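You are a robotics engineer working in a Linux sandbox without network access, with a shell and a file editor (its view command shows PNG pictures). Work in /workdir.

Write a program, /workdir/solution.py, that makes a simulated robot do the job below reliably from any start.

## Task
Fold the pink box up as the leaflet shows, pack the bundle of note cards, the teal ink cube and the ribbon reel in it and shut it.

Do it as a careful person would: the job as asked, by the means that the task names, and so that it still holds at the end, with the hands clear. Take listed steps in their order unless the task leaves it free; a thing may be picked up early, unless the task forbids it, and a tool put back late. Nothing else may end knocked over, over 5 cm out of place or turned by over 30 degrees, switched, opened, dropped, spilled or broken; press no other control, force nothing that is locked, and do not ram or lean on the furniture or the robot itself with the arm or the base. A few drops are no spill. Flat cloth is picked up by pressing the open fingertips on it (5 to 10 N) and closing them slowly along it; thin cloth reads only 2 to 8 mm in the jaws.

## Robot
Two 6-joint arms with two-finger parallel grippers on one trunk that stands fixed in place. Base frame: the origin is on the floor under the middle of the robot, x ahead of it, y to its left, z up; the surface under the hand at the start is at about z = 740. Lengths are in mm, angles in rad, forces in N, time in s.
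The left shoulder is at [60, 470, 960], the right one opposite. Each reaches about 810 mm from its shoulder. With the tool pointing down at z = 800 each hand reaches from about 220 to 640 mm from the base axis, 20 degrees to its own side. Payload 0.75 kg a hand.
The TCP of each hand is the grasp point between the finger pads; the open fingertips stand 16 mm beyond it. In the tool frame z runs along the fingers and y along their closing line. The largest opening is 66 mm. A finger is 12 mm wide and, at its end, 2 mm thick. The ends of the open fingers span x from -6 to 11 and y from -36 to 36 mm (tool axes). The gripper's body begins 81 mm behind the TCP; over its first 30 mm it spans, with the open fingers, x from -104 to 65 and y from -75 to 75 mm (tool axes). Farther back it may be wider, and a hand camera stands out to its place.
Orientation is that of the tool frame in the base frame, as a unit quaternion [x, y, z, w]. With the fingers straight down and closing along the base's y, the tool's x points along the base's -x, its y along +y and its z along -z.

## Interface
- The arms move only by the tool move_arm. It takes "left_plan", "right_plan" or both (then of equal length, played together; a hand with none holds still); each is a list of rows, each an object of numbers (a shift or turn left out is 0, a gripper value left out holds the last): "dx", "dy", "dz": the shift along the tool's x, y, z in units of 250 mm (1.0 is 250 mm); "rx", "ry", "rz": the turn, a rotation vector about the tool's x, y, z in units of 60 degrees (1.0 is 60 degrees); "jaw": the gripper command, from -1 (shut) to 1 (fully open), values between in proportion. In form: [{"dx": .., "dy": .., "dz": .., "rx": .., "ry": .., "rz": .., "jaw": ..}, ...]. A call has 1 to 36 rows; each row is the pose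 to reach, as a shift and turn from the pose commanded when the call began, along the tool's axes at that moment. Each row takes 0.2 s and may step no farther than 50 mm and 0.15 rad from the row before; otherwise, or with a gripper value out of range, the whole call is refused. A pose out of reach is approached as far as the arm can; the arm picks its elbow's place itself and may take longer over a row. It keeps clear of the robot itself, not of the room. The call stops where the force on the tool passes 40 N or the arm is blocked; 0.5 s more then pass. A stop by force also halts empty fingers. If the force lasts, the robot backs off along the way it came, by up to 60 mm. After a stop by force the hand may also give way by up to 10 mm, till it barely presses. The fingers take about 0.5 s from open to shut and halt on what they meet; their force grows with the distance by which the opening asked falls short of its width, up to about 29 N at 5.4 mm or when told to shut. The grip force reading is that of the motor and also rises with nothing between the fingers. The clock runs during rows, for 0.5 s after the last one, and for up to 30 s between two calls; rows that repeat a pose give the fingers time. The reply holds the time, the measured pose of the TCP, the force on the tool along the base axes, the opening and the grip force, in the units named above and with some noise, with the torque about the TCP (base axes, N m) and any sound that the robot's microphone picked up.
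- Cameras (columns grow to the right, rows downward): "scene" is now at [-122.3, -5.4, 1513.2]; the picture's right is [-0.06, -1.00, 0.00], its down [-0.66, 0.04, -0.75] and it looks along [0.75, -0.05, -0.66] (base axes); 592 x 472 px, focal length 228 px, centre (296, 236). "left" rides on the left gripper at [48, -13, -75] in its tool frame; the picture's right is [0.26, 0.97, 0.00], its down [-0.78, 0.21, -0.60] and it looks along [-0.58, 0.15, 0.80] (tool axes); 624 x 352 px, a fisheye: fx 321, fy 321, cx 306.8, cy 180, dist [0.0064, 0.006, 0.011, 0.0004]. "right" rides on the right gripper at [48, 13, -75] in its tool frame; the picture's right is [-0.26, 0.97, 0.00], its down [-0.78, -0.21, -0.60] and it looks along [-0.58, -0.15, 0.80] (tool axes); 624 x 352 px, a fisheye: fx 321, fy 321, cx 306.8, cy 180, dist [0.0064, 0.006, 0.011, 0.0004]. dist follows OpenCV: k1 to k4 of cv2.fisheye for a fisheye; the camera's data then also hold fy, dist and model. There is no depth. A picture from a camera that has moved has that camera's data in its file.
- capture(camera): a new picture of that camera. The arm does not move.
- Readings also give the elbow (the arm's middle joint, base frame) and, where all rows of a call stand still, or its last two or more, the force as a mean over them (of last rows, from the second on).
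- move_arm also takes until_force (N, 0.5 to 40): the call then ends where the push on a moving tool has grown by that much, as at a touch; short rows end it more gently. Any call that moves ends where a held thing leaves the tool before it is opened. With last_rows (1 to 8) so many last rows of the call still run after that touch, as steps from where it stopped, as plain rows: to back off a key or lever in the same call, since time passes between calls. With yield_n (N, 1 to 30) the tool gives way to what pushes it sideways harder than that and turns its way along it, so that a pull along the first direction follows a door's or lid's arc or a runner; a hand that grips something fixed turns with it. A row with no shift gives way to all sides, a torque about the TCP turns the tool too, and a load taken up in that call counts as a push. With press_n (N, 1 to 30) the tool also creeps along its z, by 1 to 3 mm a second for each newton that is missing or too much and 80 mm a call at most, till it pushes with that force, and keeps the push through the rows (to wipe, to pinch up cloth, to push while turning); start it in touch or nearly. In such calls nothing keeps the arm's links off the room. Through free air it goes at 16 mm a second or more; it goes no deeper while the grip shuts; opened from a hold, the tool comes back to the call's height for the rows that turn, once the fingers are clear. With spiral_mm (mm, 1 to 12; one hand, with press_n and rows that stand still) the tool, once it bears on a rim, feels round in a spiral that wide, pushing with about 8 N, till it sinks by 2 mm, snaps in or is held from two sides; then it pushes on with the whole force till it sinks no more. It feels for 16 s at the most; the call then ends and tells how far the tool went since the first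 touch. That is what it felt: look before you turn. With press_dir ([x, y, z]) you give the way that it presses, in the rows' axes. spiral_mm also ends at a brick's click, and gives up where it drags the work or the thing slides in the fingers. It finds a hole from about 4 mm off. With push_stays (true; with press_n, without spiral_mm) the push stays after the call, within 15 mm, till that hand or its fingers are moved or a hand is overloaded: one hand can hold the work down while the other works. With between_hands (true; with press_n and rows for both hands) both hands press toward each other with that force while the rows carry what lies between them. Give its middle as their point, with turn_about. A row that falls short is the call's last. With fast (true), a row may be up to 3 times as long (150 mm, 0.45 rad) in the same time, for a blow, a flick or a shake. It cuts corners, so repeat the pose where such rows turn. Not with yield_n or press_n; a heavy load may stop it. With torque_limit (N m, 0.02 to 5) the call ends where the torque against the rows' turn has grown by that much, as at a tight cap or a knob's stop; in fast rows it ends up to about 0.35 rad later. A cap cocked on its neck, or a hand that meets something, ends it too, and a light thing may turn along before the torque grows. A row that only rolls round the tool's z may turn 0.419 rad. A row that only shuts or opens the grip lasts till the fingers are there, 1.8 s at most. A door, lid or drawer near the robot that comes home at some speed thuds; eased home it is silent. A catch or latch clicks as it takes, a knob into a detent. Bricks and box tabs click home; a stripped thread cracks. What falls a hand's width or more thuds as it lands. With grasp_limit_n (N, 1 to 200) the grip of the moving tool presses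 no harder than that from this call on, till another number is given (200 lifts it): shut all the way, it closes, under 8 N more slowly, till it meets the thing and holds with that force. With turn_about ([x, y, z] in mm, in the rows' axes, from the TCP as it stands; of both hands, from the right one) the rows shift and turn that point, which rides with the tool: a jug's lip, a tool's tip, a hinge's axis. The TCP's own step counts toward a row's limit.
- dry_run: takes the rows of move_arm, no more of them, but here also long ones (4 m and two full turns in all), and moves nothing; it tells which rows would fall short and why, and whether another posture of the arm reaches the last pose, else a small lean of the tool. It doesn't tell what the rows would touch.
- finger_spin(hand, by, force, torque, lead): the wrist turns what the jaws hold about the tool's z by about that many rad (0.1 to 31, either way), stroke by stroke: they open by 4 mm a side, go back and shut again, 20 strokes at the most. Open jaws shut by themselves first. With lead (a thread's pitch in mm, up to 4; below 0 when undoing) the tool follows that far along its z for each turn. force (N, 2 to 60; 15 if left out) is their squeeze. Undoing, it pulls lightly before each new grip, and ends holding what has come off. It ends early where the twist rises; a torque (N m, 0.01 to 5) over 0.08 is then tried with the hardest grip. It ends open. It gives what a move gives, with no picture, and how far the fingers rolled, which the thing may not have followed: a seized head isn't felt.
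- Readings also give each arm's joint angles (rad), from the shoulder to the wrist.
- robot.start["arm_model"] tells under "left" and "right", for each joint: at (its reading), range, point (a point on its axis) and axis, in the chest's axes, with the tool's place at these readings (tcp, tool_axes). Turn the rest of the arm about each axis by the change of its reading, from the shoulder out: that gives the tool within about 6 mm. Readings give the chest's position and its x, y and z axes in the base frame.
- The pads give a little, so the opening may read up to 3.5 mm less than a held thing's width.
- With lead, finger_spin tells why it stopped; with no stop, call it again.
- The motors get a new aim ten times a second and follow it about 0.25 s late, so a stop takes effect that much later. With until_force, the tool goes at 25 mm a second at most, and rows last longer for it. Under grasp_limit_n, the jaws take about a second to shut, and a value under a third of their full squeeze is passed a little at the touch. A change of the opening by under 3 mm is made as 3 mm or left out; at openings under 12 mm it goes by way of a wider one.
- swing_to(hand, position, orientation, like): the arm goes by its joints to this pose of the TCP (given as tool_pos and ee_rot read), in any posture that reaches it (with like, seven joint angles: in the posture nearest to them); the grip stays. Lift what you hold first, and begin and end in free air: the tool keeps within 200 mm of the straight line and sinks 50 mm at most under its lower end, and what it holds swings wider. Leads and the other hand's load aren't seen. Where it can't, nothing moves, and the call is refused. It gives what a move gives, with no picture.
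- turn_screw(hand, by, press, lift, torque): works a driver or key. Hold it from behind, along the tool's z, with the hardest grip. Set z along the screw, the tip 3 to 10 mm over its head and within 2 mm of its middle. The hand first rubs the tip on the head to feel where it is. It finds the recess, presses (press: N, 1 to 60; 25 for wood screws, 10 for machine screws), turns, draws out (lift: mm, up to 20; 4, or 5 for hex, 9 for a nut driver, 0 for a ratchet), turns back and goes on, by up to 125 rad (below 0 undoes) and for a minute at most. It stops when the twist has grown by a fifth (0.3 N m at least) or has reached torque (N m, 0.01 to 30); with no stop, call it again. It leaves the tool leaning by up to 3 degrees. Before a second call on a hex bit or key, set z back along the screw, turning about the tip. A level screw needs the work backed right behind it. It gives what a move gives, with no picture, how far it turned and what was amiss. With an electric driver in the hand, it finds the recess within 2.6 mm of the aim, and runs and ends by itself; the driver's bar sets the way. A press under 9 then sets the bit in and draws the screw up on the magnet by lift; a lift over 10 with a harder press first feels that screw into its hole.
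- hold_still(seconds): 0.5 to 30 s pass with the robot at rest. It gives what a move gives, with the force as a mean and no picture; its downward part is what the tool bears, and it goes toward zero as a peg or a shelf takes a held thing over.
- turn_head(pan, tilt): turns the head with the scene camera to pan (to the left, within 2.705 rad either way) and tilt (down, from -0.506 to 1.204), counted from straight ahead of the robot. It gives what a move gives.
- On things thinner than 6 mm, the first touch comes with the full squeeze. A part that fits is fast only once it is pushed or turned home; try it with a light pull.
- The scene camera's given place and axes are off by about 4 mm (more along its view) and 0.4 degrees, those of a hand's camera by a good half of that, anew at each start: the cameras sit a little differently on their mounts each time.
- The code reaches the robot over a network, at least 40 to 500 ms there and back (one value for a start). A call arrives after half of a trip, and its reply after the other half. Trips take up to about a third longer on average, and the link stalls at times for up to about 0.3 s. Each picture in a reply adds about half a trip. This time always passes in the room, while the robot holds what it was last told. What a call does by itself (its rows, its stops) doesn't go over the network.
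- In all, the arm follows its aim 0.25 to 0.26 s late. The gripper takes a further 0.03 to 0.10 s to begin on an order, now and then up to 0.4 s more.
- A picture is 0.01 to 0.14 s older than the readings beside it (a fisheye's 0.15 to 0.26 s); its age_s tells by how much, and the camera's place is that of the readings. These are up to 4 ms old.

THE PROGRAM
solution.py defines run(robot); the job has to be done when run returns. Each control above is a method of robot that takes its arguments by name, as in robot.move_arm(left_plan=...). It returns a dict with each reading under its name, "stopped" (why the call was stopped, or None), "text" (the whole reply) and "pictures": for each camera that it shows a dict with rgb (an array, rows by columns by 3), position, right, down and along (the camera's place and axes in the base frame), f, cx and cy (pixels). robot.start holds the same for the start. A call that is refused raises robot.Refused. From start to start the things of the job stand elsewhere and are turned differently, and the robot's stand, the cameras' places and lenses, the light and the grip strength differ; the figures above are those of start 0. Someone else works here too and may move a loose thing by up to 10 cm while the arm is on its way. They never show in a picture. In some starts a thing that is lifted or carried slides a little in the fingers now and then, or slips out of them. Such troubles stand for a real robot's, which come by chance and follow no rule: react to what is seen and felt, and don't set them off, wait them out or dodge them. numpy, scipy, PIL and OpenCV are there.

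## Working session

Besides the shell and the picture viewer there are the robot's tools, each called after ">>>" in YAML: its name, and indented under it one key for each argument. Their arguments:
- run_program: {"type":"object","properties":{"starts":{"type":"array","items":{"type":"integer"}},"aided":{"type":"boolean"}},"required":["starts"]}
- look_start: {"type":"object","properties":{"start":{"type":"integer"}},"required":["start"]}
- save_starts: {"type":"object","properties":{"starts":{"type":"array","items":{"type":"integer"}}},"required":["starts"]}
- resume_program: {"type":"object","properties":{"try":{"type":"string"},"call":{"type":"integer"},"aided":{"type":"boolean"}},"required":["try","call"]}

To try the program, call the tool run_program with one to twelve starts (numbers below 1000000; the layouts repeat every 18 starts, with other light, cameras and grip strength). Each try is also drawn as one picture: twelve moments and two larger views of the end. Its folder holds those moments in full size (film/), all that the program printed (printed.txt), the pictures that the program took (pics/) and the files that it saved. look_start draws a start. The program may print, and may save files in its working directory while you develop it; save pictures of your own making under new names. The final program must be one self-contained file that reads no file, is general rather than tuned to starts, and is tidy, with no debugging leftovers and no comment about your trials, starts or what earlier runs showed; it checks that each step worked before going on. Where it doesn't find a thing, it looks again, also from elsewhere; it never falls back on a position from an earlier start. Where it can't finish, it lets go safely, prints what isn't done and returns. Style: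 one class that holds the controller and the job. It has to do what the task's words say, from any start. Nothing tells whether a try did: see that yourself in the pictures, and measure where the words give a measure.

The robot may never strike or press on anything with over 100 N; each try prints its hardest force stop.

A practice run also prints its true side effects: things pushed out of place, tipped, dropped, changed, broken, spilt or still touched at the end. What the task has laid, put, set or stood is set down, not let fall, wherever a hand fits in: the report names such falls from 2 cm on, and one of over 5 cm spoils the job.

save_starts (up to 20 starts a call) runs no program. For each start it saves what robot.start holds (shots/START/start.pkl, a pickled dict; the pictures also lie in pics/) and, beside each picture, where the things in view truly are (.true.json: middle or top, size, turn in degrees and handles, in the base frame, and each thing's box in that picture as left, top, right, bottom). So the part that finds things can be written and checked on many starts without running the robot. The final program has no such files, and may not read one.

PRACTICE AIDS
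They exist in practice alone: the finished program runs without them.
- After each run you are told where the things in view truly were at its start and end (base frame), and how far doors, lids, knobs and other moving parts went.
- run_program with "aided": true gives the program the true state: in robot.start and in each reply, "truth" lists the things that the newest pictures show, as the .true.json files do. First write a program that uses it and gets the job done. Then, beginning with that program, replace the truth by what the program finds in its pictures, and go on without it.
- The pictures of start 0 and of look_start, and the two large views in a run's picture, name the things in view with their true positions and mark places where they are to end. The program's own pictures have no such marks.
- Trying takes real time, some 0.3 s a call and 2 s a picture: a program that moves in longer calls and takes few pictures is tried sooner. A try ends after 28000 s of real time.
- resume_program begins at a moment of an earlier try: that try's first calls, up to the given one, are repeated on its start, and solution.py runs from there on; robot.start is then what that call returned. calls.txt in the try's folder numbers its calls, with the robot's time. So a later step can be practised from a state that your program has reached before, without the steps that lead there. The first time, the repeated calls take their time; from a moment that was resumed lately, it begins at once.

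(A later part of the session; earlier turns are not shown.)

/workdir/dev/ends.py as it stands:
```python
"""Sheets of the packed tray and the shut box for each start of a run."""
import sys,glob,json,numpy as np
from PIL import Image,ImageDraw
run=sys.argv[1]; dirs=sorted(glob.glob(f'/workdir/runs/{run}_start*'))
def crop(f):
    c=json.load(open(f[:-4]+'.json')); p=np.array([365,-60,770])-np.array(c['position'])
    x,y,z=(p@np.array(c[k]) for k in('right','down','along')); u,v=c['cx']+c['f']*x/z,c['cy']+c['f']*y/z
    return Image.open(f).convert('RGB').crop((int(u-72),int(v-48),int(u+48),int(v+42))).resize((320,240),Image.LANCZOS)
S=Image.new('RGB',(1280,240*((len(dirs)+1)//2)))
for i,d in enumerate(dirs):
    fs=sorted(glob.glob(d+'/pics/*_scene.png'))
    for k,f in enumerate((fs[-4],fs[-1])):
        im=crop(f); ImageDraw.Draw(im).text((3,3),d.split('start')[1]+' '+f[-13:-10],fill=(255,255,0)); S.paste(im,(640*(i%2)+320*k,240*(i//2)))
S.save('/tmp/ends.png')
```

>>> run_program:
  starts: [320,321,322,323,324,325,326,327,328,329,330,331]

```text
start 320: the program ran to its end; ended at 1244 s after 549 calls; force stops 0; side effects: none; picture: runs/111_start320/film.png
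truly, at the start (base frame, mm): pink box middle [453.0, -196.0, 741.0], turned -169.0 degrees; bundle of note cards middle [479.0, 143.0, 757.0], turned -88.0 degrees; pink box inside top [453.0, -198.0, 743.0], turned -169.0 degrees; teal ink cube middle [387.0, 140.0, 757.0], turned -88.0 degrees; ribbon reel middle [311.0, 137.0, 757.0], turned -88.0 degrees; pink box right side middle [337.0, -220.0, 741.0], turned to 0.0 degrees (shut 90.0, open 0.0); order board middle [401.0, 140.0, 744.0], turned -88.0 degrees; pink box right front ear middle [316.0, -114.0, 741.0], turned to -0.0 degrees (shut 90.0, open 0.0); pink box right back ear middle [358.0, -325.0, 741.0], turned to 0.0 degrees (shut 90.0, open 0.0); pink box front wall middle [431.0, -90.0, 741.0], turned to -0.0 degrees (shut 90.0, open 0.0); pink box back wall middle [474.0, -303.0, 741.0], turned to -0.0 degrees (shut 90.0, open 0.0); pink box wall top middle [425.0, -61.0, 741.0], turned to -0.0 degrees (shut 90.0, open 0.0); pink box inner wall middle [420.0, -32.0, 741.0], turned to -0.0 degrees (shut 90.0, open 0.0); folded yellow t-shirt middle [381.0, 361.0, 792.0], turned -90.0 degrees; pink box left side middle [569.0, -173.0, 741.0], turned to 0.0 degrees (shut 90.0, open 0.0); folded yellow t-shirt middle [387.0, 355.0, 771.0], turned -89.0 degrees
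truly, at the end (base frame, mm): pink box middle [350.0, -78.0, 741.0], turned -180.0 degrees; bundle of note cards middle [382.0, -63.0, 751.0], turned 179.0 degrees; teal ink cube middle [315.0, -47.0, 751.0], turned 176.0 degrees; folded yellow t-shirt middle [381.0, 361.0, 792.0], turned -90.0 degrees; folded yellow t-shirt middle [387.0, 355.0, 771.0], turned -89.0 degrees; folded yellow t-shirt middle [390.0, 359.0, 750.0], turned -91.0 degrees; order board middle [401.0, 140.0, 744.0], turned -88.0 degrees; pink box leaflet middle [741.0, -436.0, 873.0], turned -93.0 degrees; teal letter peg middle [407.0, -817.0, 762.0], turned -90.0 degrees; purple letter peg middle [473.0, -817.0, 762.0], turned -90.0 degrees; brown letter peg middle [407.0, -857.0, 762.0], turned -90.0 degrees; pink box lid middle [350.0, -85.0, 792.0], turned to 94.0 degrees (shut 90.0, open 0.0); pink box wall top middle [350.0, 1.0, 795.0], turned to 80.4 degrees (shut 90.0, open 0.0); yellow letter peg middle [473.0, -857.0, 762.0], turned -90.0 degrees; pink box front wall middle [350.0, 4.0, 768.0], turned to 89.5 degrees (shut 90.0, open 0.0); pink box right front ear middle [287.0, 0.0, 768.0], turned to 89.6 degrees (shut 90.0, open 0.0)
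truly, parts that move: pink box right side turns from 90 (shut) to 0 (open) degrees: 0 at the start, 0 to 146.5 on the way, 89.5 at the end; pink box right front ear turns from 90 (shut) to 0 (open) degrees: -0 at the start, -27.9 to 147.4 on the way, 89.6 at the end; pink box right back ear turns from 90 (shut) to 0 (open) degrees: 0 at the start, -27.9 to 147.3 on the way, 89.6 at the end; pink box front wall turns from 90 (shut) to 0 (open) degrees: -0 at the start, -2.3 to 90.6 on the way, 89.5 at the end; pink box back wall turns from 90 (shut) to 0 (open) degrees: -0 at the start, -0.4 to 90.5 on the way, 87.7 at the end; pink box wall top turns from 90 (shut) to 0 (open) degrees: -0 at the start, -0.3 to 97.1 on the way, 80.4 at the end; pink box inner wall turns from 90 (shut) to 0 (open) degrees: -0 at the start, -1.5 to 109.2 on the way, 98.7 at the end; pink box left side turns from 90 (shut) to 0 (open) degrees: 0 at the start, 0 to 142.7 on the way, 89.5 at the end
The box is folded, packed and shut.

start 321: the program ran to its end; ended at 1319 s after 547 calls; force stops 0; side effects: none; picture: runs/111_start321/film.png
truly, at the start (base frame, mm): pink box middle [379.0, -216.0, 741.0], turned 151.0 degrees; bundle of note cards middle [515.0, 97.0, 757.0], turned -95.0 degrees; pink box inside top [379.0, -217.0, 743.0], turned 151.0 degrees; teal ink cube middle [424.0, 105.0, 757.0], turned -95.0 degrees; ribbon reel middle [348.0, 111.0, 757.0], turned -95.0 degrees; pink box right side middle [276.0, -159.0, 741.0], turned to 0.0 degrees (shut 90.0, open 0.0); pink box right front ear middle [328.0, -65.0, 741.0], turned to -0.0 degrees (shut 90.0, open 0.0); pink box right back ear middle [224.0, -253.0, 741.0], turned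 to 0.0 degrees (shut 90.0, open 0.0); pink box front wall middle [432.0, -121.0, 741.0], turned to -0.0 degrees (shut 90.0, open 0.0); pink box back wall middle [327.0, -311.0, 741.0], turned to -0.0 degrees (shut 90.0, open 0.0); pink box wall top middle [446.0, -95.0, 741.0], turned to -0.0 degrees (shut 90.0, open 0.0); order board middle [438.0, 104.0, 744.0], turned -95.0 degrees; pink box inner wall middle [460.0, -69.0, 741.0], turned to -0.0 degrees (shut 90.0, open 0.0); pink box left side middle [483.0, -273.0, 741.0], turned to -0.0 degrees (shut 90.0, open 0.0); folded yellow t-shirt middle [381.0, 311.0, 792.0], turned -90.0 degrees; pink box left front ear middle [535.0, -179.0, 741.0], turned to -0.0 degrees (shut 90.0, open 0.0)
truly, at the end (base frame, mm): pink box middle [357.0, -80.0, 741.0], turned 178.0 degrees; bundle of note cards middle [386.0, -76.0, 751.0], turned 177.0 degrees; teal ink cube middle [320.0, -46.0, 751.0], turned 179.0 degrees; folded yellow t-shirt middle [381.0, 311.0, 792.0], turned -90.0 degrees; folded yellow t-shirt middle [387.0, 305.0, 771.0], turned -89.0 degrees; folded yellow t-shirt middle [390.0, 310.0, 750.0], turned -91.0 degrees; pink box back wall middle [354.0, -163.0, 768.0], turned to 87.7 degrees (shut 90.0, open 0.0); pink box leaflet middle [722.0, -488.0, 873.0], turned -85.0 degrees; order board middle [438.0, 104.0, 744.0], turned -95.0 degrees; pink box lid middle [357.0, -87.0, 792.0], turned to 94.3 degrees (shut 90.0, open 0.0); pink box wall top middle [359.0, -2.0, 795.0], turned to 82.0 degrees (shut 90.0, open 0.0); teal letter peg middle [407.0, -867.0, 762.0], turned -90.0 degrees; pink box right front ear middle [297.0, 0.0, 768.0], turned to 89.6 degrees (shut 90.0, open 0.0); pink box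 front wall middle [359.0, 1.0, 768.0], turned to 89.6 degrees (shut 90.0, open 0.0)
truly, parts that move: pink box right side turns from 90 (shut) to 0 (open) degrees: 0 at the start, 0 to 147 on the way, 89.6 at the end; pink box right front ear turns from 90 (shut) to 0 (open) degrees: -0 at the start, -28.4 to 147 on the way, 89.6 at the end; pink box right back ear turns from 90 (shut) to 0 (open) degrees: 0 at the start, -28.3 to 146.7 on the way, 89.5 at the end; pink box front wall turns from 90 (shut) to 0 (open) degrees: -0 at the start, -1.4 to 90.7 on the way, 89.6 at the end; pink box back wall turns from 90 (shut) to 0 (open) degrees: -0 at the start, -1 to 90.5 on the way, 87.7 at the end; pink box wall top turns from 90 (shut) to 0 (open) degrees: -0 at the start, -0.2 to 97.3 on the way, 82 at the end; pink box inner wall turns from 90 (shut) to 0 (open) degrees: -0 at the start, -1.5 to 110.3 on the way, 98.4 at the end; pink box left side turns from 90 (shut) to 0 (open) degrees: -0 at the start, -0 to 143.7 on the way, 89.6 at the end
The box is folded, packed and shut.

start 322: the program ran to its end; ended at 1325 s after 531 calls; force stops 0; side effects: none; picture: runs/111_start322/film.png
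truly, at the start (base frame, mm): pink box middle [421.0, -158.0, 741.0], turned 178.0 degrees; bundle of note cards middle [556.0, 126.0, 757.0], turned -91.0 degrees; pink box inside top [421.0, -159.0, 743.0], turned 178.0 degrees; teal ink cube middle [464.0, 127.0, 757.0], turned -91.0 degrees; ribbon reel middle [388.0, 128.0, 757.0], turned -91.0 degrees; order board middle [478.0, 127.0, 744.0], turned -91.0 degrees; pink box inner wall middle [425.0, 10.0, 741.0], turned to -0.0 degrees (shut 90.0, open 0.0); folded yellow t-shirt middle [431.0, 361.0, 792.0], turned -90.0 degrees; folded yellow t-shirt middle [437.0, 355.0, 771.0], turned -89.0 degrees; pink box wall top middle [425.0, -20.0, 741.0], turned to -0.0 degrees (shut 90.0, open 0.0); folded yellow t-shirt middle [440.0, 359.0, 750.0], turned -91.0 degrees; pink box right side middle [303.0, -155.0, 741.0], turned to 0.0 degrees (shut 90.0, open 0.0); pink box front wall middle [424.0, -50.0, 741.0], turned to -0.0 degrees (shut 90.0, open 0.0); pink box right front ear middle [306.0, -47.0, 741.0], turned to -0.0 degrees (shut 90.0, open 0.0); pink box right back ear middle [300.0, -262.0, 741.0], turned to 0.0 degrees (shut 90.0, open 0.0); pink box back wall middle [418.0, -266.0, 741.0], turned to -0.0 degrees (shut 90.0, open 0.0)
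truly, at the end (base frame, mm): pink box middle [355.0, -77.0, 741.0], turned 178.0 degrees; bundle of note cards middle [386.0, -67.0, 751.0], turned 178.0 degrees; teal ink cube middle [319.0, -48.0, 751.0], turned 176.0 degrees; folded yellow t-shirt middle [431.0, 361.0, 792.0], turned -90.0 degrees; folded yellow t-shirt middle [437.0, 355.0, 771.0], turned -89.0 degrees; folded yellow t-shirt middle [440.0, 359.0, 750.0], turned -91.0 degrees; pink box back wall middle [352.0, -160.0, 768.0], turned to 87.7 degrees (shut 90.0, open 0.0); order board middle [478.0, 127.0, 744.0], turned -91.0 degrees; pink box right back ear middle [290.0, -154.0, 768.0], turned to 89.5 degrees (shut 90.0, open 0.0); teal letter peg middle [457.0, -817.0, 762.0], turned -90.0 degrees; purple letter peg middle [523.0, -817.0, 762.0], turned -90.0 degrees; pink box wall top middle [357.0, 1.0, 795.0], turned to 80.5 degrees (shut 90.0, open 0.0); pink box right front ear middle [295.0, 3.0, 768.0], turned to 89.6 degrees (shut 90.0, open 0.0); brown letter peg middle [457.0, -857.0, 762.0], turned -90.0 degrees; pink box front wall middle [358.0, 5.0, 768.0], turned to 89.6 degrees (shut 90.0, open 0.0); pink box lid middle [355.0, -84.0, 792.0], turned to 94.2 degrees (shut 90.0, open 0.0)
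truly, parts that move: pink box inner wall turns from 90 (shut) to 0 (open) degrees: -0 at the start, -0.5 to 110.2 on the way, 99.4 at the end; pink box wall top turns from 90 (shut) to 0 (open) degrees: -0 at the start, -0.3 to 97.1 on the way, 80.5 at the end; pink box right side turns from 90 (shut) to 0 (open) degrees: 0 at the start, 0 to 146.1 on the way, 89.6 at the end; pink box front wall turns from 90 (shut) to 0 (open) degrees: -0 at the start, -2.6 to 90.6 on the way, 89.6 at the end; pink box right front ear turns from 90 (shut) to 0 (open) degrees: -0 at the start, -27.3 to 147.4 on the way, 89.6 at the end; pink box right back ear turns from 90 (shut) to 0 (open) degrees: 0 at the start, -27.2 to 147.4 on the way, 89.5 at the end; pink box back wall turns from 90 (shut) to 0 (open) degrees: -0 at the start, -0.3 to 90.5 on the way, 87.7 at the end; pink box right lid wing turns from 90 (shut) to 0 (open) degrees: 0 at the start, 0 to 151.8 on the way, 89.1 at the end
The box is folded, packed and shut.

start 323: the program ran to its end; ended at 1229 s after 504 calls; force stops 0; side effects: none; picture: runs/111_start323/film.png
truly, at the start (base frame, mm): pink box middle [456.0, -222.0, 741.0], turned -167.0 degrees; bundle of note cards middle [494.0, 110.0, 757.0], turned -107.0 degrees; pink box inside top [456.0, -223.0, 743.0], turned -167.0 degrees; teal ink cube middle [406.0, 137.0, 757.0], turned -107.0 degrees; ribbon reel middle [333.0, 159.0, 757.0], turned -107.0 degrees; pink box front wall middle [431.0, -116.0, 741.0], turned to -0.0 degrees (shut 90.0, open 0.0); pink box wall top middle [424.0, -87.0, 741.0], turned to -0.0 degrees (shut 90.0, open 0.0); pink box right front ear middle [316.0, -144.0, 741.0], turned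 to -0.0 degrees (shut 90.0, open 0.0); pink box inner wall middle [417.0, -59.0, 741.0], turned to -0.0 degrees (shut 90.0, open 0.0); pink box right side middle [341.0, -249.0, 741.0], turned to 0.0 degrees (shut 90.0, open 0.0); pink box left front ear middle [546.0, -90.0, 741.0], turned to -0.0 degrees (shut 90.0, open 0.0); pink box left side middle [571.0, -194.0, 741.0], turned to 0.0 degrees (shut 90.0, open 0.0); pink box back wall middle [481.0, -327.0, 741.0], turned to -0.0 degrees (shut 90.0, open 0.0); pink box right back ear middle [366.0, -353.0, 741.0], turned to 0.0 degrees (shut 90.0, open 0.0); order board middle [419.0, 132.0, 744.0], turned -107.0 degrees; pink box left back ear middle [595.0, -299.0, 741.0], turned to 0.0 degrees (shut 90.0, open 0.0)
truly, at the end (base frame, mm): pink box middle [355.0, -78.0, 741.0], turned -180.0 degrees; bundle of note cards middle [387.0, -67.0, 751.0], turned -179.0 degrees; teal ink cube middle [321.0, -44.0, 751.0], turned 180.0 degrees; folded yellow t-shirt middle [431.0, 361.0, 792.0], turned -90.0 degrees; folded yellow t-shirt middle [437.0, 355.0, 771.0], turned -89.0 degrees; folded yellow t-shirt middle [440.0, 359.0, 750.0], turned -91.0 degrees; order board middle [419.0, 132.0, 744.0], turned -107.0 degrees; pink box back wall middle [355.0, -161.0, 768.0], turned to 87.7 degrees (shut 90.0, open 0.0); teal letter peg middle [457.0, -817.0, 762.0], turned -90.0 degrees; purple letter peg middle [523.0, -817.0, 762.0], turned -90.0 degrees; pink box lid middle [355.0, -85.0, 792.0], turned to 94.2 degrees (shut 90.0, open 0.0); pink box wall top middle [354.0, 0.0, 795.0], turned to 81.0 degrees (shut 90.0, open 0.0); pink box leaflet middle [785.0, -462.0, 873.0], turned -96.0 degrees; brown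 letter peg middle [457.0, -857.0, 762.0], turned -90.0 degrees; pink box right front ear middle [292.0, 0.0, 768.0], turned to 89.6 degrees (shut 90.0, open 0.0); pink box front wall middle [354.0, 3.0, 768.0], turned to 89.6 degrees (shut 90.0, open 0.0)
truly, parts that move: pink box front wall turns from 90 (shut) to 0 (open) degrees: -0 at the start, -2 to 90.8 on the way, 89.6 at the end; pink box wall top turns from 90 (shut) to 0 (open) degrees: -0 at the start, -0.2 to 97.1 on the way, 81 at the end; pink box right front ear turns from 90 (shut) to 0 (open) degrees: -0 at the start, -27.9 to 146.2 on the way, 89.6 at the end; pink box inner wall turns from 90 (shut) to 0 (open) degrees: -0 at the start, -1.5 to 109.5 on the way, 99.2 at the end; pink box right side turns from 90 (shut) to 0 (open) degrees: 0 at the start, 0 to 146.9 on the way, 89.6 at the end; pink box left front ear turns from 90 (shut) to 0 (open) degrees: -0 at the start, -22 to 144.7 on the way, 89.6 at the end; pink box left side turns from 90 (shut) to 0 (open) degrees: 0 at the start, 0 to 144.3 on the way, 89.6 at the end; pink box back wall turns from 90 (shut) to 0 (open) degrees: -0 at the start, -0.4 to 90.5 on the way, 87.7 at the end
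The box is folded, packed and shut.

start 324: the program ran to its end; ended at 1293 s after 544 calls; force stops 0; side effects: none; picture: runs/111_start324/film.png
truly, at the start (base frame, mm): pink box middle [361.0, -77.0, 741.0], turned 179.0 degrees; bundle of note cards middle [596.0, 139.0, 757.0], turned -103.0 degrees; pink box inside top [361.0, -78.0, 743.0], turned 179.0 degrees; teal ink cube middle [506.0, 160.0, 757.0], turned -103.0 degrees; ribbon reel middle [432.0, 177.0, 757.0], turned -103.0 degrees; pink box inner wall middle [363.0, 91.0, 741.0], turned to -0.0 degrees (shut 90.0, open 0.0); pink box wall top middle [363.0, 62.0, 741.0], turned to -0.0 degrees (shut 90.0, open 0.0); order board middle [520.0, 156.0, 744.0], turned -103.0 degrees; pink box front wall middle [363.0, 32.0, 741.0], turned to -0.0 degrees (shut 90.0, open 0.0); folded yellow t-shirt middle [431.0, 411.0, 792.0], turned -90.0 degrees; pink box back wall middle [360.0, -185.0, 741.0], turned to -0.0 degrees (shut 90.0, open 0.0); pink box left front ear middle [481.0, 30.0, 741.0], turned to -0.0 degrees (shut 90.0, open 0.0); pink box right side middle [243.0, -75.0, 741.0], turned to -0.0 degrees (shut 90.0, open 0.0); folded yellow t-shirt middle [437.0, 405.0, 771.0], turned -89.0 degrees; pink box right back ear middle [242.0, -183.0, 741.0], turned to 0.0 degrees (shut 90.0, open 0.0); pink box right front ear middle [245.0, 32.0, 741.0], turned to -0.0 degrees (shut 90.0, open 0.0)
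truly, at the end (base frame, mm): pink box middle [350.0, -83.0, 741.0], turned 178.0 degrees; bundle of note cards middle [380.0, -71.0, 751.0], turned 177.0 degrees; teal ink cube middle [315.0, -53.0, 751.0], turned 178.0 degrees; folded yellow t-shirt middle [431.0, 411.0, 792.0], turned -90.0 degrees; folded yellow t-shirt middle [437.0, 405.0, 771.0], turned -89.0 degrees; folded yellow t-shirt middle [440.0, 410.0, 750.0], turned -91.0 degrees; teal letter peg middle [457.0, -767.0, 762.0], turned -90.0 degrees; pink box back wall middle [347.0, -166.0, 768.0], turned to 87.7 degrees (shut 90.0, open 0.0); purple letter peg middle [523.0, -767.0, 762.0], turned -90.0 degrees; pink box right back ear middle [285.0, -159.0, 768.0], turned to 89.5 degrees (shut 90.0, open 0.0); order board middle [520.0, 156.0, 744.0], turned -103.0 degrees; brown letter peg middle [457.0, -807.0, 762.0], turned -90.0 degrees; yellow letter peg middle [523.0, -807.0, 762.0], turned -90.0 degrees; red letter peg middle [457.0, -847.0, 762.0], turned -90.0 degrees; pink box lid middle [349.0, -90.0, 792.0], turned to 94.2 degrees (shut 90.0, open 0.0); pink box wall top middle [352.0, -5.0, 795.0], turned to 80.6 degrees (shut 90.0, open 0.0)
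truly, parts that move: pink box inner wall turns from 90 (shut) to 0 (open) degrees: -0 at the start, -1.5 to 109.6 on the way, 99.2 at the end; pink box wall top turns from 90 (shut) to 0 (open) degrees: -0 at the start, -0.3 to 97.1 on the way, 80.6 at the end; pink box front wall turns from 90 (shut) to 0 (open) degrees: -0 at the start, -2.6 to 90.7 on the way, 89.6 at the end; pink box back wall turns from 90 (shut) to 0 (open) degrees: -0 at the start, -0.6 to 90.5 on the way, 87.7 at the end; pink box left front ear turns from 90 (shut) to 0 (open) degrees: -0 at the start, -17.3 to 144.3 on the way, 89.6 at the end; pink box right side turns from 90 (shut) to 0 (open) degrees: -0 at the start, -0 to 146.7 on the way, 89.6 at the end; pink box right back ear turns from 90 (shut) to 0 (open) degrees: 0 at the start, -27.9 to 146.4 on the way, 89.5 at the end; pink box right front ear turns from 90 (shut) to 0 (open) degrees: -0 at the start, -27.9 to 147.5 on the way, 89.6 at the end
The box is folded, packed and shut.

start 325: the program ran to its end; ended at 1266 s after 548 calls; force stops 0; side effects: none; picture: runs/111_start325/film.png
truly, at the start (base frame, mm): pink box middle [363.0, -120.0, 741.0], turned -170.0 degrees; bundle of note cards middle [412.0, 209.0, 757.0], turned 92.0 degrees; pink box inside top [364.0, -122.0, 743.0], turned -170.0 degrees; teal ink cube middle [504.0, 212.0, 757.0], turned 92.0 degrees; ribbon reel middle [580.0, 215.0, 757.0], turned 92.0 degrees; order board middle [490.0, 211.0, 744.0], turned 92.0 degrees; folded yellow t-shirt middle [381.0, 411.0, 792.0], turned -90.0 degrees; folded yellow t-shirt middle [387.0, 405.0, 771.0], turned -89.0 degrees; folded yellow t-shirt middle [390.0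, 409.0, 750.0], turned -91.0 degrees; pink box front wall middle [344.0, -14.0, 741.0], turned to -0.0 degrees (shut 90.0, open 0.0); pink box wall top middle [339.0, 16.0, 741.0], turned to -0.0 degrees (shut 90.0, open 0.0); pink box right side middle [247.0, -141.0, 741.0], turned to 0.0 degrees (shut 90.0, open 0.0); pink box right front ear middle [228.0, -36.0, 741.0], turned to -0.0 degrees (shut 90.0, open 0.0); pink box inner wall middle [334.0, 44.0, 741.0], turned to -0.0 degrees (shut 90.0, open 0.0); pink box left side middle [480.0, -99.0, 741.0], turned to 0.0 degrees (shut 90.0, open 0.0); pink box back wall middle [383.0, -227.0, 741.0], turned to -0.0 degrees (shut 90.0, open 0.0)
truly, at the end (base frame, mm): pink box middle [354.0, -79.0, 741.0], turned 180.0 degrees; bundle of note cards middle [386.0, -66.0, 751.0], turned 0.0 degrees; teal ink cube middle [319.0, -46.0, 751.0], turned -3.0 degrees; folded yellow t-shirt middle [381.0, 411.0, 792.0], turned -90.0 degrees; folded yellow t-shirt middle [387.0, 405.0, 771.0], turned -89.0 degrees; folded yellow t-shirt middle [390.0, 409.0, 750.0], turned -91.0 degrees; pink box leaflet middle [662.0, -402.0, 873.0], turned -105.0 degrees; order board middle [490.0, 211.0, 744.0], turned 92.0 degrees; teal letter peg middle [407.0, -767.0, 762.0], turned -90.0 degrees; purple letter peg middle [473.0, -767.0, 762.0], turned -90.0 degrees; pink box back wall middle [354.0, -162.0, 768.0], turned to 87.7 degrees (shut 90.0, open 0.0); brown letter peg middle [407.0, -807.0, 762.0], turned -90.0 degrees; yellow letter peg middle [473.0, -807.0, 762.0], turned -90.0 degrees; red letter peg middle [407.0, -847.0, 762.0], turned -90.0 degrees; pink box lid middle [354.0, -87.0, 792.0], turned to 94.1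 degrees (shut 90.0, open 0.0); pink box wall top middle [355.0, -1.0, 795.0], turned to 79.7 degrees (shut 90.0, open 0.0)
truly, parts that move: pink box front wall turns from 90 (shut) to 0 (open) degrees: -0 at the start, -1.8 to 90.7 on the way, 89.6 at the end; pink box wall top turns from 90 (shut) to 0 (open) degrees: -0 at the start, -0.6 to 97.1 on the way, 79.7 at the end; pink box right side turns from 90 (shut) to 0 (open) degrees: 0 at the start, 0 to 145.6 on the way, 89.6 at the end; pink box right front ear turns from 90 (shut) to 0 (open) degrees: -0 at the start, -26 to 147.1 on the way, 89.6 at the end; pink box inner wall turns from 90 (shut) to 0 (open) degrees: -0 at the start, -1.6 to 110 on the way, 99.4 at the end; pink box left side turns from 90 (shut) to 0 (open) degrees: 0 at the start, 0 to 142.4 on the way, 89.6 at the end; pink box back wall turns from 90 (shut) to 0 (open) degrees: -0 at the start, -0.7 to 90.5 on the way, 87.7 at the end; pink box left front ear turns from 90 (shut) to 0 (open) degrees: -0 at the start, -16.7 to 144.4 on the way, 89.6 at the end
The box is folded, packed and shut.

start 326: the program ran to its end; ended at 1458 s after 618 calls; force stops 0; side effects: none; picture: runs/111_start326/film.png
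truly, at the start (base frame, mm): pink box middle [440.0, -148.0, 741.0], turned 170.0 degrees; bundle of note cards middle [336.0, 123.0, 757.0], turned 89.0 degrees; pink box inside top [440.0, -150.0, 743.0], turned 170.0 degrees; teal ink cube middle [428.0, 122.0, 757.0], turned 89.0 degrees; ribbon reel middle [504.0, 122.0, 757.0], turned 89.0 degrees; pink box right side middle [324.0, -127.0, 741.0], turned to 0.0 degrees (shut 90.0, open 0.0); pink box right back ear middle [305.0, -233.0, 741.0], turned to 0.0 degrees (shut 90.0, open 0.0); order board middle [414.0, 123.0, 744.0], turned 89.0 degrees; pink box right front ear middle [343.0, -22.0, 741.0], turned to -0.0 degrees (shut 90.0, open 0.0); pink box back wall middle [421.0, -255.0, 741.0], turned to -0.0 degrees (shut 90.0, open 0.0); pink box front wall middle [459.0, -41.0, 741.0], turned to -0.0 degrees (shut 90.0, open 0.0); pink box inner wall middle [470.0, 17.0, 741.0], turned to -0.0 degrees (shut 90.0, open 0.0); pink box wall top middle [465.0, -12.0, 741.0], turned to -0.0 degrees (shut 90.0, open 0.0); pink box right lid wing middle [297.0, -341.0, 741.0], turned to 0.0 degrees (shut 90.0, open 0.0); pink box lid middle [403.0, -356.0, 741.0], turned to 0.0 degrees (shut 90.0, open 0.0); pink box left side middle [557.0, -169.0, 741.0], turned to 0.0 degrees (shut 90.0, open 0.0)
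truly, at the end (base frame, mm): pink box middle [352.0, -79.0, 741.0], turned 179.0 degrees; bundle of note cards middle [381.0, -69.0, 751.0], turned -2.0 degrees; teal ink cube middle [314.0, -53.0, 751.0], turned -3.0 degrees; folded yellow t-shirt middle [431.0, 361.0, 792.0], turned -90.0 degrees; folded yellow t-shirt middle [437.0, 355.0, 771.0], turned -89.0 degrees; folded yellow t-shirt middle [440.0, 359.0, 750.0], turned -91.0 degrees; order board middle [414.0, 122.0, 744.0], turned 89.0 degrees; pink box back wall middle [351.0, -162.0, 768.0], turned to 87.7 degrees (shut 90.0, open 0.0); pink box right back ear middle [288.0, -157.0, 768.0], turned to 89.5 degrees (shut 90.0, open 0.0); pink box leaflet middle [736.0, -402.0, 873.0], turned -95.0 degrees; teal letter peg middle [457.0, -817.0, 762.0], turned -90.0 degrees; purple letter peg middle [523.0, -817.0, 762.0], turned -90.0 degrees; pink box lid middle [351.0, -87.0, 792.0], turned to 94.1 degrees (shut 90.0, open 0.0); pink box wall top middle [352.0, -1.0, 795.0], turned to 79.6 degrees (shut 90.0, open 0.0); brown letter peg middle [457.0, -857.0, 762.0], turned -90.0 degrees; pink box right front ear middle [290.0, 0.0, 768.0], turned to 89.6 degrees (shut 90.0, open 0.0)
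truly, parts that move: pink box right side turns from 90 (shut) to 0 (open) degrees: 0 at the start, 0 to 146.7 on the way, 89.6 at the end; pink box right back ear turns from 90 (shut) to 0 (open) degrees: 0 at the start, -27.9 to 146.3 on the way, 89.5 at the end; pink box right front ear turns from 90 (shut) to 0 (open) degrees: -0 at the start, -27.9 to 146.6 on the way, 89.6 at the end; pink box back wall turns from 90 (shut) to 0 (open) degrees: -0 at the start, -0.6 to 90.5 on the way, 87.7 at the end; pink box front wall turns from 90 (shut) to 0 (open) degrees: -0 at the start, -1.2 to 90.8 on the way, 89.6 at the end; pink box inner wall turns from 90 (shut) to 0 (open) degrees: -0 at the start, -1.4 to 110.1 on the way, 99.6 at the end; pink box wall top turns from 90 (shut) to 0 (open) degrees: -0 at the start, -0.6 to 97.1 on the way, 79.6 at the end; pink box right lid wing turns from 90 (shut) to 0 (open) degrees: 0 at the start, 0 to 152.4 on the way, 89.1 at the end
The box is folded, packed and shut.

start 327: the program ran to its end; ended at 1396 s after 512 calls; force stops 0; side effects: none; picture: runs/111_start327/film.png
truly, at the start (base frame, mm): pink box middle [428.0, -132.0, 741.0], turned -168.0 degrees; bundle of note cards middle [440.0, 149.0, 757.0], turned 70.0 degrees; pink box inside top [429.0, -134.0, 743.0], turned -168.0 degrees; teal ink cube middle [527.0, 118.0, 757.0], turned 70.0 degrees; ribbon reel middle [598.0, 92.0, 757.0], turned 70.0 degrees; pink box right side middle [313.0, -157.0, 741.0], turned to 0.0 degrees (shut 90.0, open 0.0); pink box right front ear middle [290.0, -52.0, 741.0], turned to -0.0 degrees (shut 90.0, open 0.0); pink box inner wall middle [393.0, 32.0, 741.0], turned to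 -0.0 degrees (shut 90.0, open 0.0); pink box front wall middle [405.0, -26.0, 741.0], turned to -0.0 degrees (shut 90.0, open 0.0); pink box wall top middle [399.0, 3.0, 741.0], turned to -0.0 degrees (shut 90.0, open 0.0); pink box right back ear middle [336.0, -262.0, 741.0], turned to 0.0 degrees (shut 90.0, open 0.0); folded yellow t-shirt middle [431.0, 361.0, 792.0], turned -90.0 degrees; order board middle [514.0, 123.0, 744.0], turned 70.0 degrees; pink box back wall middle [451.0, -238.0, 741.0], turned to -0.0 degrees (shut 90.0, open 0.0); folded yellow t-shirt middle [437.0, 355.0, 771.0], turned -89.0 degrees; pink box left side middle [544.0, -107.0, 741.0], turned to 0.0 degrees (shut 90.0, open 0.0)
truly, at the end (base frame, mm): pink box middle [350.0, -80.0, 741.0], turned 178.0 degrees; bundle of note cards middle [383.0, -69.0, 751.0], turned -3.0 degrees; teal ink cube middle [316.0, -47.0, 751.0], turned 0.0 degrees; folded yellow t-shirt middle [431.0, 361.0, 792.0], turned -90.0 degrees; folded yellow t-shirt middle [437.0, 355.0, 771.0], turned -89.0 degrees; folded yellow t-shirt middle [440.0, 359.0, 750.0], turned -91.0 degrees; pink box back wall middle [347.0, -163.0, 768.0], turned to 87.8 degrees (shut 90.0, open 0.0); teal letter peg middle [457.0, -817.0, 762.0], turned -90.0 degrees; pink box leaflet middle [751.0, -456.0, 873.0], turned -93.0 degrees; order board middle [514.0, 123.0, 744.0], turned 70.0 degrees; purple letter peg middle [523.0, -817.0, 762.0], turned -90.0 degrees; pink box lid middle [350.0, -87.0, 791.0], turned to 94.7 degrees (shut 90.0, open 0.0); pink box wall top middle [352.0, -2.0, 795.0], turned to 79.2 degrees (shut 90.0, open 0.0); brown letter peg middle [457.0, -857.0, 762.0], turned -90.0 degrees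; pink box right front ear middle [290.0, 0.0, 768.0], turned to 89.6 degrees (shut 90.0, open 0.0); pink box front wall middle [353.0, 2.0, 768.0], turned to 89.6 degrees (shut 90.0, open 0.0)
truly, parts that move: pink box right side turns from 90 (shut) to 0 (open) degrees: 0 at the start, 0 to 147.4 on the way, 89.7 at the end; pink box right front ear turns from 90 (shut) to 0 (open) degrees: -0 at the start, -30.1 to 145.8 on the way, 89.6 at the end; pink box inner wall turns from 90 (shut) to 0 (open) degrees: -0 at the start, -1.5 to 109.9 on the way, 99.9 at the end; pink box front wall turns from 90 (shut) to 0 (open) degrees: -0 at the start, -1.6 to 90.7 on the way, 89.6 at the end; pink box wall top turns from 90 (shut) to 0 (open) degrees: -0 at the start, -0.3 to 97.2 on the way, 79.2 at the end; pink box right back ear turns from 90 (shut) to 0 (open) degrees: 0 at the start, -30.1 to 145.6 on the way, 89.5 at the end; pink box back wall turns from 90 (shut) to 0 (open) degrees: -0 at the start, -1.2 to 90.5 on the way, 87.8 at the end; pink box left side turns from 90 (shut) to 0 (open) degrees: 0 at the start, 0 to 143.4 on the way, 89.7 at the end
The box is folded, packed and shut.

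start 328: the program ran to its end; ended at 1240 s after 538 calls; force stops 0; side effects: none; picture: runs/111_start328/film.png
truly, at the start (base frame, mm): pink box middle [409.0, -77.0, 741.0], turned -179.0 degrees; bundle of note cards middle [350.0, 215.0, 757.0], turned 105.0 degrees; pink box inside top [409.0, -78.0, 743.0], turned -179.0 degrees; teal ink cube middle [439.0, 238.0, 757.0], turned 105.0 degrees; ribbon reel middle [512.0, 258.0, 757.0], turned 105.0 degrees; folded yellow t-shirt middle [431.0, 461.0, 792.0], turned -90.0 degrees; folded yellow t-shirt middle [437.0, 455.0, 771.0], turned -89.0 degrees; folded yellow t-shirt middle [440.0, 460.0, 750.0], turned -91.0 degrees; order board middle [425.0, 235.0, 744.0], turned 105.0 degrees; pink box right side middle [291.0, -79.0, 741.0], turned to 0.0 degrees (shut 90.0, open 0.0); pink box right back ear middle [293.0, -186.0, 741.0], turned to 0.0 degrees (shut 90.0, open 0.0); pink box back wall middle [411.0, -185.0, 741.0], turned to -0.0 degrees (shut 90.0, open 0.0); pink box right front ear middle [289.0, 29.0, 741.0], turned to -0.0 degrees (shut 90.0, open 0.0); pink box front wall middle [407.0, 31.0, 741.0], turned to -0.0 degrees (shut 90.0, open 0.0); pink box wall top middle [406.0, 61.0, 741.0], turned to -0.0 degrees (shut 90.0, open 0.0); pink box right lid wing middle [305.0, -293.0, 741.0], turned to 0.0 degrees (shut 90.0, open 0.0)
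truly, at the end (base frame, mm): pink box middle [350.0, -86.0, 741.0], turned -179.0 degrees; bundle of note cards middle [380.0, -74.0, 751.0], turned 1.0 degrees; teal ink cube middle [315.0, -56.0, 751.0], turned 0.0 degrees; folded yellow t-shirt middle [431.0, 461.0, 792.0], turned -90.0 degrees; folded yellow t-shirt middle [437.0, 455.0, 771.0], turned -89.0 degrees; folded yellow t-shirt middle [440.0, 460.0, 750.0], turned -91.0 degrees; order board middle [425.0, 235.0, 744.0], turned 105.0 degrees; teal letter peg middle [457.0, -717.0, 762.0], turned -90.0 degrees; purple letter peg middle [523.0, -717.0, 762.0], turned -90.0 degrees; brown letter peg middle [457.0, -757.0, 762.0], turned -90.0 degrees; pink box back wall middle [351.0, -169.0, 768.0], turned to 87.7 degrees (shut 90.0, open 0.0); yellow letter peg middle [523.0, -757.0, 762.0], turned -90.0 degrees; red letter peg middle [457.0, -797.0, 762.0], turned -90.0 degrees; letter rack middle [490.0, -797.0, 749.0], turned -90.0 degrees; grey letter peg middle [523.0, -797.0, 762.0], turned -90.0 degrees; pink box leaflet middle [732.0, -338.0, 873.0], turned -105.0 degrees
truly, parts that move: pink box right side turns from 90 (shut) to 0 (open) degrees: 0 at the start, 0 to 147.8 on the way, 89.6 at the end; pink box right back ear turns from 90 (shut) to 0 (open) degrees: 0 at the start, -32 to 146.3 on the way, 89.5 at the end; pink box back wall turns from 90 (shut) to 0 (open) degrees: -0 at the start, -0.7 to 90.5 on the way, 87.7 at the end; pink box right front ear turns from 90 (shut) to 0 (open) degrees: -0 at the start, -32 to 147.7 on the way, 89.6 at the end; pink box front wall turns from 90 (shut) to 0 (open) degrees: -0 at the start, -1.9 to 90.9 on the way, 89.6 at the end;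 pink box wall top turns from 90 (shut) to 0 (open) degrees: -0 at the start, -0.2 to 97.2 on the way, 79.1 at the end; pink box right lid wing turns from 90 (shut) to 0 (open) degrees: 0 at the start, -0.4 to 151.2 on the way, 88.5 at the end; pink box lid flap turns from 90 (shut) to 0 (open) degrees: 0 at the start, -18.6 to 105.8 on the way, 85.7 at the end
pack the teal ink cube: the teal ink cube is not in the left hand
The box is folded, packed and shut.

start 329: the program ran to its end; ended at 1432 s after 542 calls; force stops 0; side effects: none; picture: runs/111_start329/film.png
truly, at the start (base frame, mm): pink box middle [409.0, -114.0, 741.0], turned -176.0 degrees; bundle of note cards middle [460.0, 163.0, 757.0], turned -86.0 degrees; pink box inside top [409.0, -116.0, 743.0], turned -176.0 degrees; teal ink cube middle [369.0, 157.0, 757.0], turned -86.0 degrees; ribbon reel middle [293.0, 151.0, 757.0], turned -86.0 degrees; folded yellow t-shirt middle [381.0, 411.0, 792.0], turned -90.0 degrees; order board middle [383.0, 158.0, 744.0], turned -86.0 degrees; pink box right front ear middle [284.0, -15.0, 741.0], turned to -0.0 degrees (shut 90.0, open 0.0); pink box right side middle [291.0, -122.0, 741.0], turned to 0.0 degrees (shut 90.0, open 0.0); folded yellow t-shirt middle [387.0, 405.0, 771.0], turned -89.0 degrees; pink box front wall middle [402.0, -6.0, 741.0], turned to -0.0 degrees (shut 90.0, open 0.0); folded yellow t-shirt middle [390.0, 409.0, 750.0], turned -91.0 degrees; pink box wall top middle [400.0, 23.0, 741.0], turned to -0.0 degrees (shut 90.0, open 0.0); pink box inner wall middle [398.0, 53.0, 741.0], turned to -0.0 degrees (shut 90.0, open 0.0); pink box right back ear middle [298.0, -230.0, 741.0],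 turned to 0.0 degrees (shut 90.0, open 0.0); pink box back wall middle [416.0, -223.0, 741.0], turned to -0.0 degrees (shut 90.0, open 0.0)
truly, at the end (base frame, mm): pink box middle [354.0, -88.0, 741.0], turned 180.0 degrees; bundle of note cards middle [386.0, -77.0, 751.0], turned 179.0 degrees; teal ink cube middle [318.0, -57.0, 751.0], turned 180.0 degrees; folded yellow t-shirt middle [381.0, 411.0, 792.0], turned -90.0 degrees; folded yellow t-shirt middle [387.0, 405.0, 771.0], turned -89.0 degrees; folded yellow t-shirt middle [390.0, 409.0, 750.0], turned -91.0 degrees; order board middle [383.0, 157.0, 744.0], turned -86.0 degrees; pink box leaflet middle [673.0, -376.0, 873.0], turned -100.0 degrees; teal letter peg middle [407.0, -767.0, 762.0], turned -90.0 degrees; purple letter peg middle [473.0, -767.0, 762.0], turned -90.0 degrees; brown letter peg middle [407.0, -807.0, 762.0], turned -90.0 degrees; yellow letter peg middle [473.0, -807.0, 762.0], turned -90.0 degrees; red letter peg middle [407.0, -847.0, 762.0], turned -90.0 degrees; pink box lid middle [354.0, -95.0, 792.0], turned to 94.1 degrees (shut 90.0, open 0.0); grey letter peg middle [473.0, -847.0, 762.0], turned -90.0 degrees; letter rack middle [440.0, -847.0, 749.0], turned -90.0 degrees
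truly, parts that move: pink box right front ear turns from 90 (shut) to 0 (open) degrees: -0 at the start, -27.9 to 147 on the way, 89.6 at the end; pink box right side turns from 90 (shut) to 0 (open) degrees: 0 at the start, 0 to 146.8 on the way, 89.6 at the end; pink box front wall turns from 90 (shut) to 0 (open) degrees: -0 at the start, -2.8 to 90.7 on the way, 89.6 at the end; pink box wall top turns from 90 (shut) to 0 (open) degrees: -0 at the start, -0.3 to 97.2 on the way, 79.5 at the end; pink box inner wall turns from 90 (shut) to 0 (open) degrees: -0 at the start, -1.6 to 108.8 on the way, 99.6 at the end; pink box right back ear turns from 90 (shut) to 0 (open) degrees: 0 at the start, -27.9 to 146.8 on the way, 89.5 at the end; pink box back wall turns from 90 (shut) to 0 (open) degrees: -0 at the start, -1 to 90.5 on the way, 87.7 at the end; pink box lid flap turns from 90 (shut) to 0 (open) degrees: 0 at the start, -25.3 to 107.7 on the way, 85.7 at the end
The box is folded, packed and shut.

start 330: the program ran to its end; ended at 1362 s after 540 calls; force stops 0; side effects: none; picture: runs/111_start330/film.png
truly, at the start (base frame, mm): pink box middle [357.0, -197.0, 741.0], turned -149.0 degrees; bundle of note cards middle [551.0, 75.0, 757.0], turned -119.0 degrees; pink box inside top [357.0, -199.0, 743.0], turned -149.0 degrees; teal ink cube middle [471.0, 120.0, 757.0], turned -119.0 degrees; ribbon reel middle [404.0, 157.0, 757.0], turned -119.0 degrees; pink box back wall middle [413.0, -290.0, 741.0], turned to -0.0 degrees (shut 90.0, open 0.0); pink box right side middle [255.0, -258.0, 741.0], turned to -0.0 degrees (shut 90.0, open 0.0); order board middle [483.0, 114.0, 744.0], turned -119.0 degrees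; pink box right back ear middle [311.0, -350.0, 741.0], turned to 0.0 degrees (shut 90.0, open 0.0); pink box front wall middle [301.0, -105.0, 741.0], turned to -0.0 degrees (shut 90.0, open 0.0); pink box left side middle [458.0, -136.0, 741.0], turned to 0.0 degrees (shut 90.0, open 0.0); pink box wall top middle [285.0, -79.0, 741.0], turned to -0.0 degrees (shut 90.0, open 0.0); pink box left front ear middle [402.0, -44.0, 741.0], turned to -0.0 degrees (shut 90.0, open 0.0); pink box right front ear middle [200.0, -166.0, 741.0], turned to -0.0 degrees (shut 90.0, open 0.0); pink box left back ear middle [513.0, -228.0, 741.0], turned to 0.0 degrees (shut 90.0, open 0.0); pink box inner wall middle [270.0, -54.0, 741.0], turned to -0.0 degrees (shut 90.0, open 0.0)
truly, at the end (base frame, mm): pink box middle [350.0, -89.0, 741.0], turned 179.0 degrees; bundle of note cards middle [379.0, -75.0, 751.0], turned -180.0 degrees; teal ink cube middle [314.0, -56.0, 751.0], turned 179.0 degrees; folded yellow t-shirt middle [381.0, 411.0, 792.0], turned -90.0 degrees; folded yellow t-shirt middle [387.0, 405.0, 771.0], turned -89.0 degrees; folded yellow t-shirt middle [390.0, 410.0, 750.0], turned -91.0 degrees; teal letter peg middle [407.0, -767.0, 762.0], turned -90.0 degrees; purple letter peg middle [473.0, -767.0, 762.0], turned -90.0 degrees; pink box back wall middle [348.0, -171.0, 768.0], turned to 87.7 degrees (shut 90.0, open 0.0); pink box right back ear middle [286.0, -166.0, 768.0], turned to 89.5 degrees (shut 90.0, open 0.0); brown letter peg middle [407.0, -807.0, 762.0], turned -90.0 degrees; pink box leaflet middle [725.0, -383.0, 873.0], turned -76.0 degrees; order board middle [483.0, 113.0, 744.0], turned -119.0 degrees; yellow letter peg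 middle [473.0, -807.0, 762.0], turned -90.0 degrees; red letter peg middle [407.0, -847.0, 762.0], turned -90.0 degrees; pink box lid middle [349.0, -96.0, 792.0], turned to 94.2 degrees (shut 90.0, open 0.0)
truly, parts that move: pink box back wall turns from 90 (shut) to 0 (open) degrees: -0 at the start, -0.2 to 90.5 on the way, 87.7 at the end; pink box right side turns from 90 (shut) to 0 (open) degrees: -0 at the start, -0 to 146.8 on the way, 89.6 at the end; pink box right back ear turns from 90 (shut) to 0 (open) degrees: 0 at the start, -27.9 to 145.5 on the way, 89.5 at the end; pink box front wall turns from 90 (shut) to 0 (open) degrees: -0 at the start, -1.6 to 90.7 on the way, 89.6 at the end; pink box left side turns from 90 (shut) to 0 (open) degrees: 0 at the start, 0 to 142.4 on the way, 89.6 at the end; pink box wall top turns from 90 (shut) to 0 (open) degrees: -0 at the start, -0.2 to 97.1 on the way, 80.6 at the end; pink box left front ear turns from 90 (shut) to 0 (open) degrees: -0 at the start, -17.1 to 144.7 on the way, 89.6 at the end; pink box right front ear turns from 90 (shut) to 0 (open) degrees: -0 at the start, -27.9 to 147.9 on the way, 89.6 at the end
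The box is folded, packed and shut.

start 331: the program ran to its end; ended at 1353 s after 550 calls; force stops 0; side effects: none; picture: runs/111_start331/film.png
truly, at the start (base frame, mm): pink box middle [353.0, -170.0, 741.0], turned -180.0 degrees; bundle of note cards middle [556.0, 158.0, 757.0], turned -77.0 degrees; pink box inside top [353.0, -171.0, 743.0], turned -180.0 degrees; teal ink cube middle [467.0, 137.0, 757.0], turned -77.0 degrees; ribbon reel middle [393.0, 119.0, 757.0], turned -77.0 degrees; pink box front wall middle [352.0, -61.0, 741.0], turned to -0.0 degrees (shut 90.0, open 0.0); pink box wall top middle [352.0, -31.0, 741.0], turned to -0.0 degrees (shut 90.0, open 0.0); pink box right side middle [235.0, -170.0, 741.0], turned to 0.0 degrees (shut 90.0, open 0.0); pink box right front ear middle [234.0, -63.0, 741.0], turned to -0.0 degrees (shut 90.0, open 0.0); pink box inner wall middle [352.0, -2.0, 741.0], turned to -0.0 degrees (shut 90.0, open 0.0); pink box left side middle [471.0, -169.0, 741.0], turned to 0.0 degrees (shut 90.0, open 0.0); pink box back wall middle [353.0, -278.0, 741.0], turned to -0.0 degrees (shut 90.0, open 0.0); pink box left front ear middle [470.0, -62.0, 741.0], turned to -0.0 degrees (shut 90.0, open 0.0); pink box right back ear middle [235.0, -278.0, 741.0], turned to 0.0 degrees (shut 90.0, open 0.0); pink box left back ear middle [471.0, -277.0, 741.0], turned to 0.0 degrees (shut 90.0, open 0.0); order board middle [481.0, 140.0, 744.0], turned -77.0 degrees
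truly, at the end (base frame, mm): pink box middle [344.0, -82.0, 741.0], turned 179.0 degrees; bundle of note cards middle [376.0, -71.0, 751.0], turned 179.0 degrees; teal ink cube middle [309.0, -51.0, 751.0], turned 178.0 degrees; folded yellow t-shirt middle [381.0, 361.0, 792.0], turned -90.0 degrees; folded yellow t-shirt middle [387.0, 355.0, 771.0], turned -89.0 degrees; folded yellow t-shirt middle [390.0, 359.0, 750.0], turned -91.0 degrees; pink box leaflet middle [692.0, -411.0, 873.0], turned -98.0 degrees; order board middle [481.0, 140.0, 744.0], turned -76.0 degrees; teal letter peg middle [407.0, -817.0, 762.0], turned -90.0 degrees; purple letter peg middle [473.0, -817.0, 762.0], turned -90.0 degrees; brown letter peg middle [407.0, -857.0, 762.0], turned -90.0 degrees; pink box wall top middle [346.0, -4.0, 795.0], turned to 80.0 degrees (shut 90.0, open 0.0); pink box lid middle [344.0, -90.0, 792.0], turned to 94.0 degrees (shut 90.0, open 0.0); yellow letter peg middle [473.0, -857.0, 762.0], turned -90.0 degrees; pink box front wall middle [346.0, -1.0, 768.0], turned to 89.6 degrees (shut 90.0, open 0.0); pink box right front ear middle [283.0, -3.0, 768.0], turned to 89.6 degrees (shut 90.0, open 0.0)
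truly, parts that move: pink box front wall turns from 90 (shut) to 0 (open) degrees: -0 at the start, -2.4 to 90.6 on the way, 89.6 at the end; pink box wall top turns from 90 (shut) to 0 (open) degrees: -0 at the start, -0.2 to 97.1 on the way, 80 at the end; pink box right side turns from 90 (shut) to 0 (open) degrees: 0 at the start, 0 to 146.9 on the way, 89.5 at the end; pink box right front ear turns from 90 (shut) to 0 (open) degrees: -0 at the start, -27.9 to 148.3 on the way, 89.6 at the end; pink box inner wall turns from 90 (shut) to 0 (open) degrees: -0 at the start, -1.6 to 109.4 on the way, 99.2 at the end; pink box left side turns from 90 (shut) to 0 (open) degrees: 0 at the start, 0 to 143.7 on the way, 89.5 at the end; pink box back wall turns from 90 (shut) to 0 (open) degrees: -0 at the start, -0.2 to 90.5 on the way, 87.7 at the end; pink box left front ear turns from 90 (shut) to 0 (open) degrees: -0 at the start, -20.5 to 145 on the way, 89.6 at the end
The box is folded, packed and shut.
```

```bash
cd /workdir; python3 dev/ends.py 111
```

```text
(no output)
```

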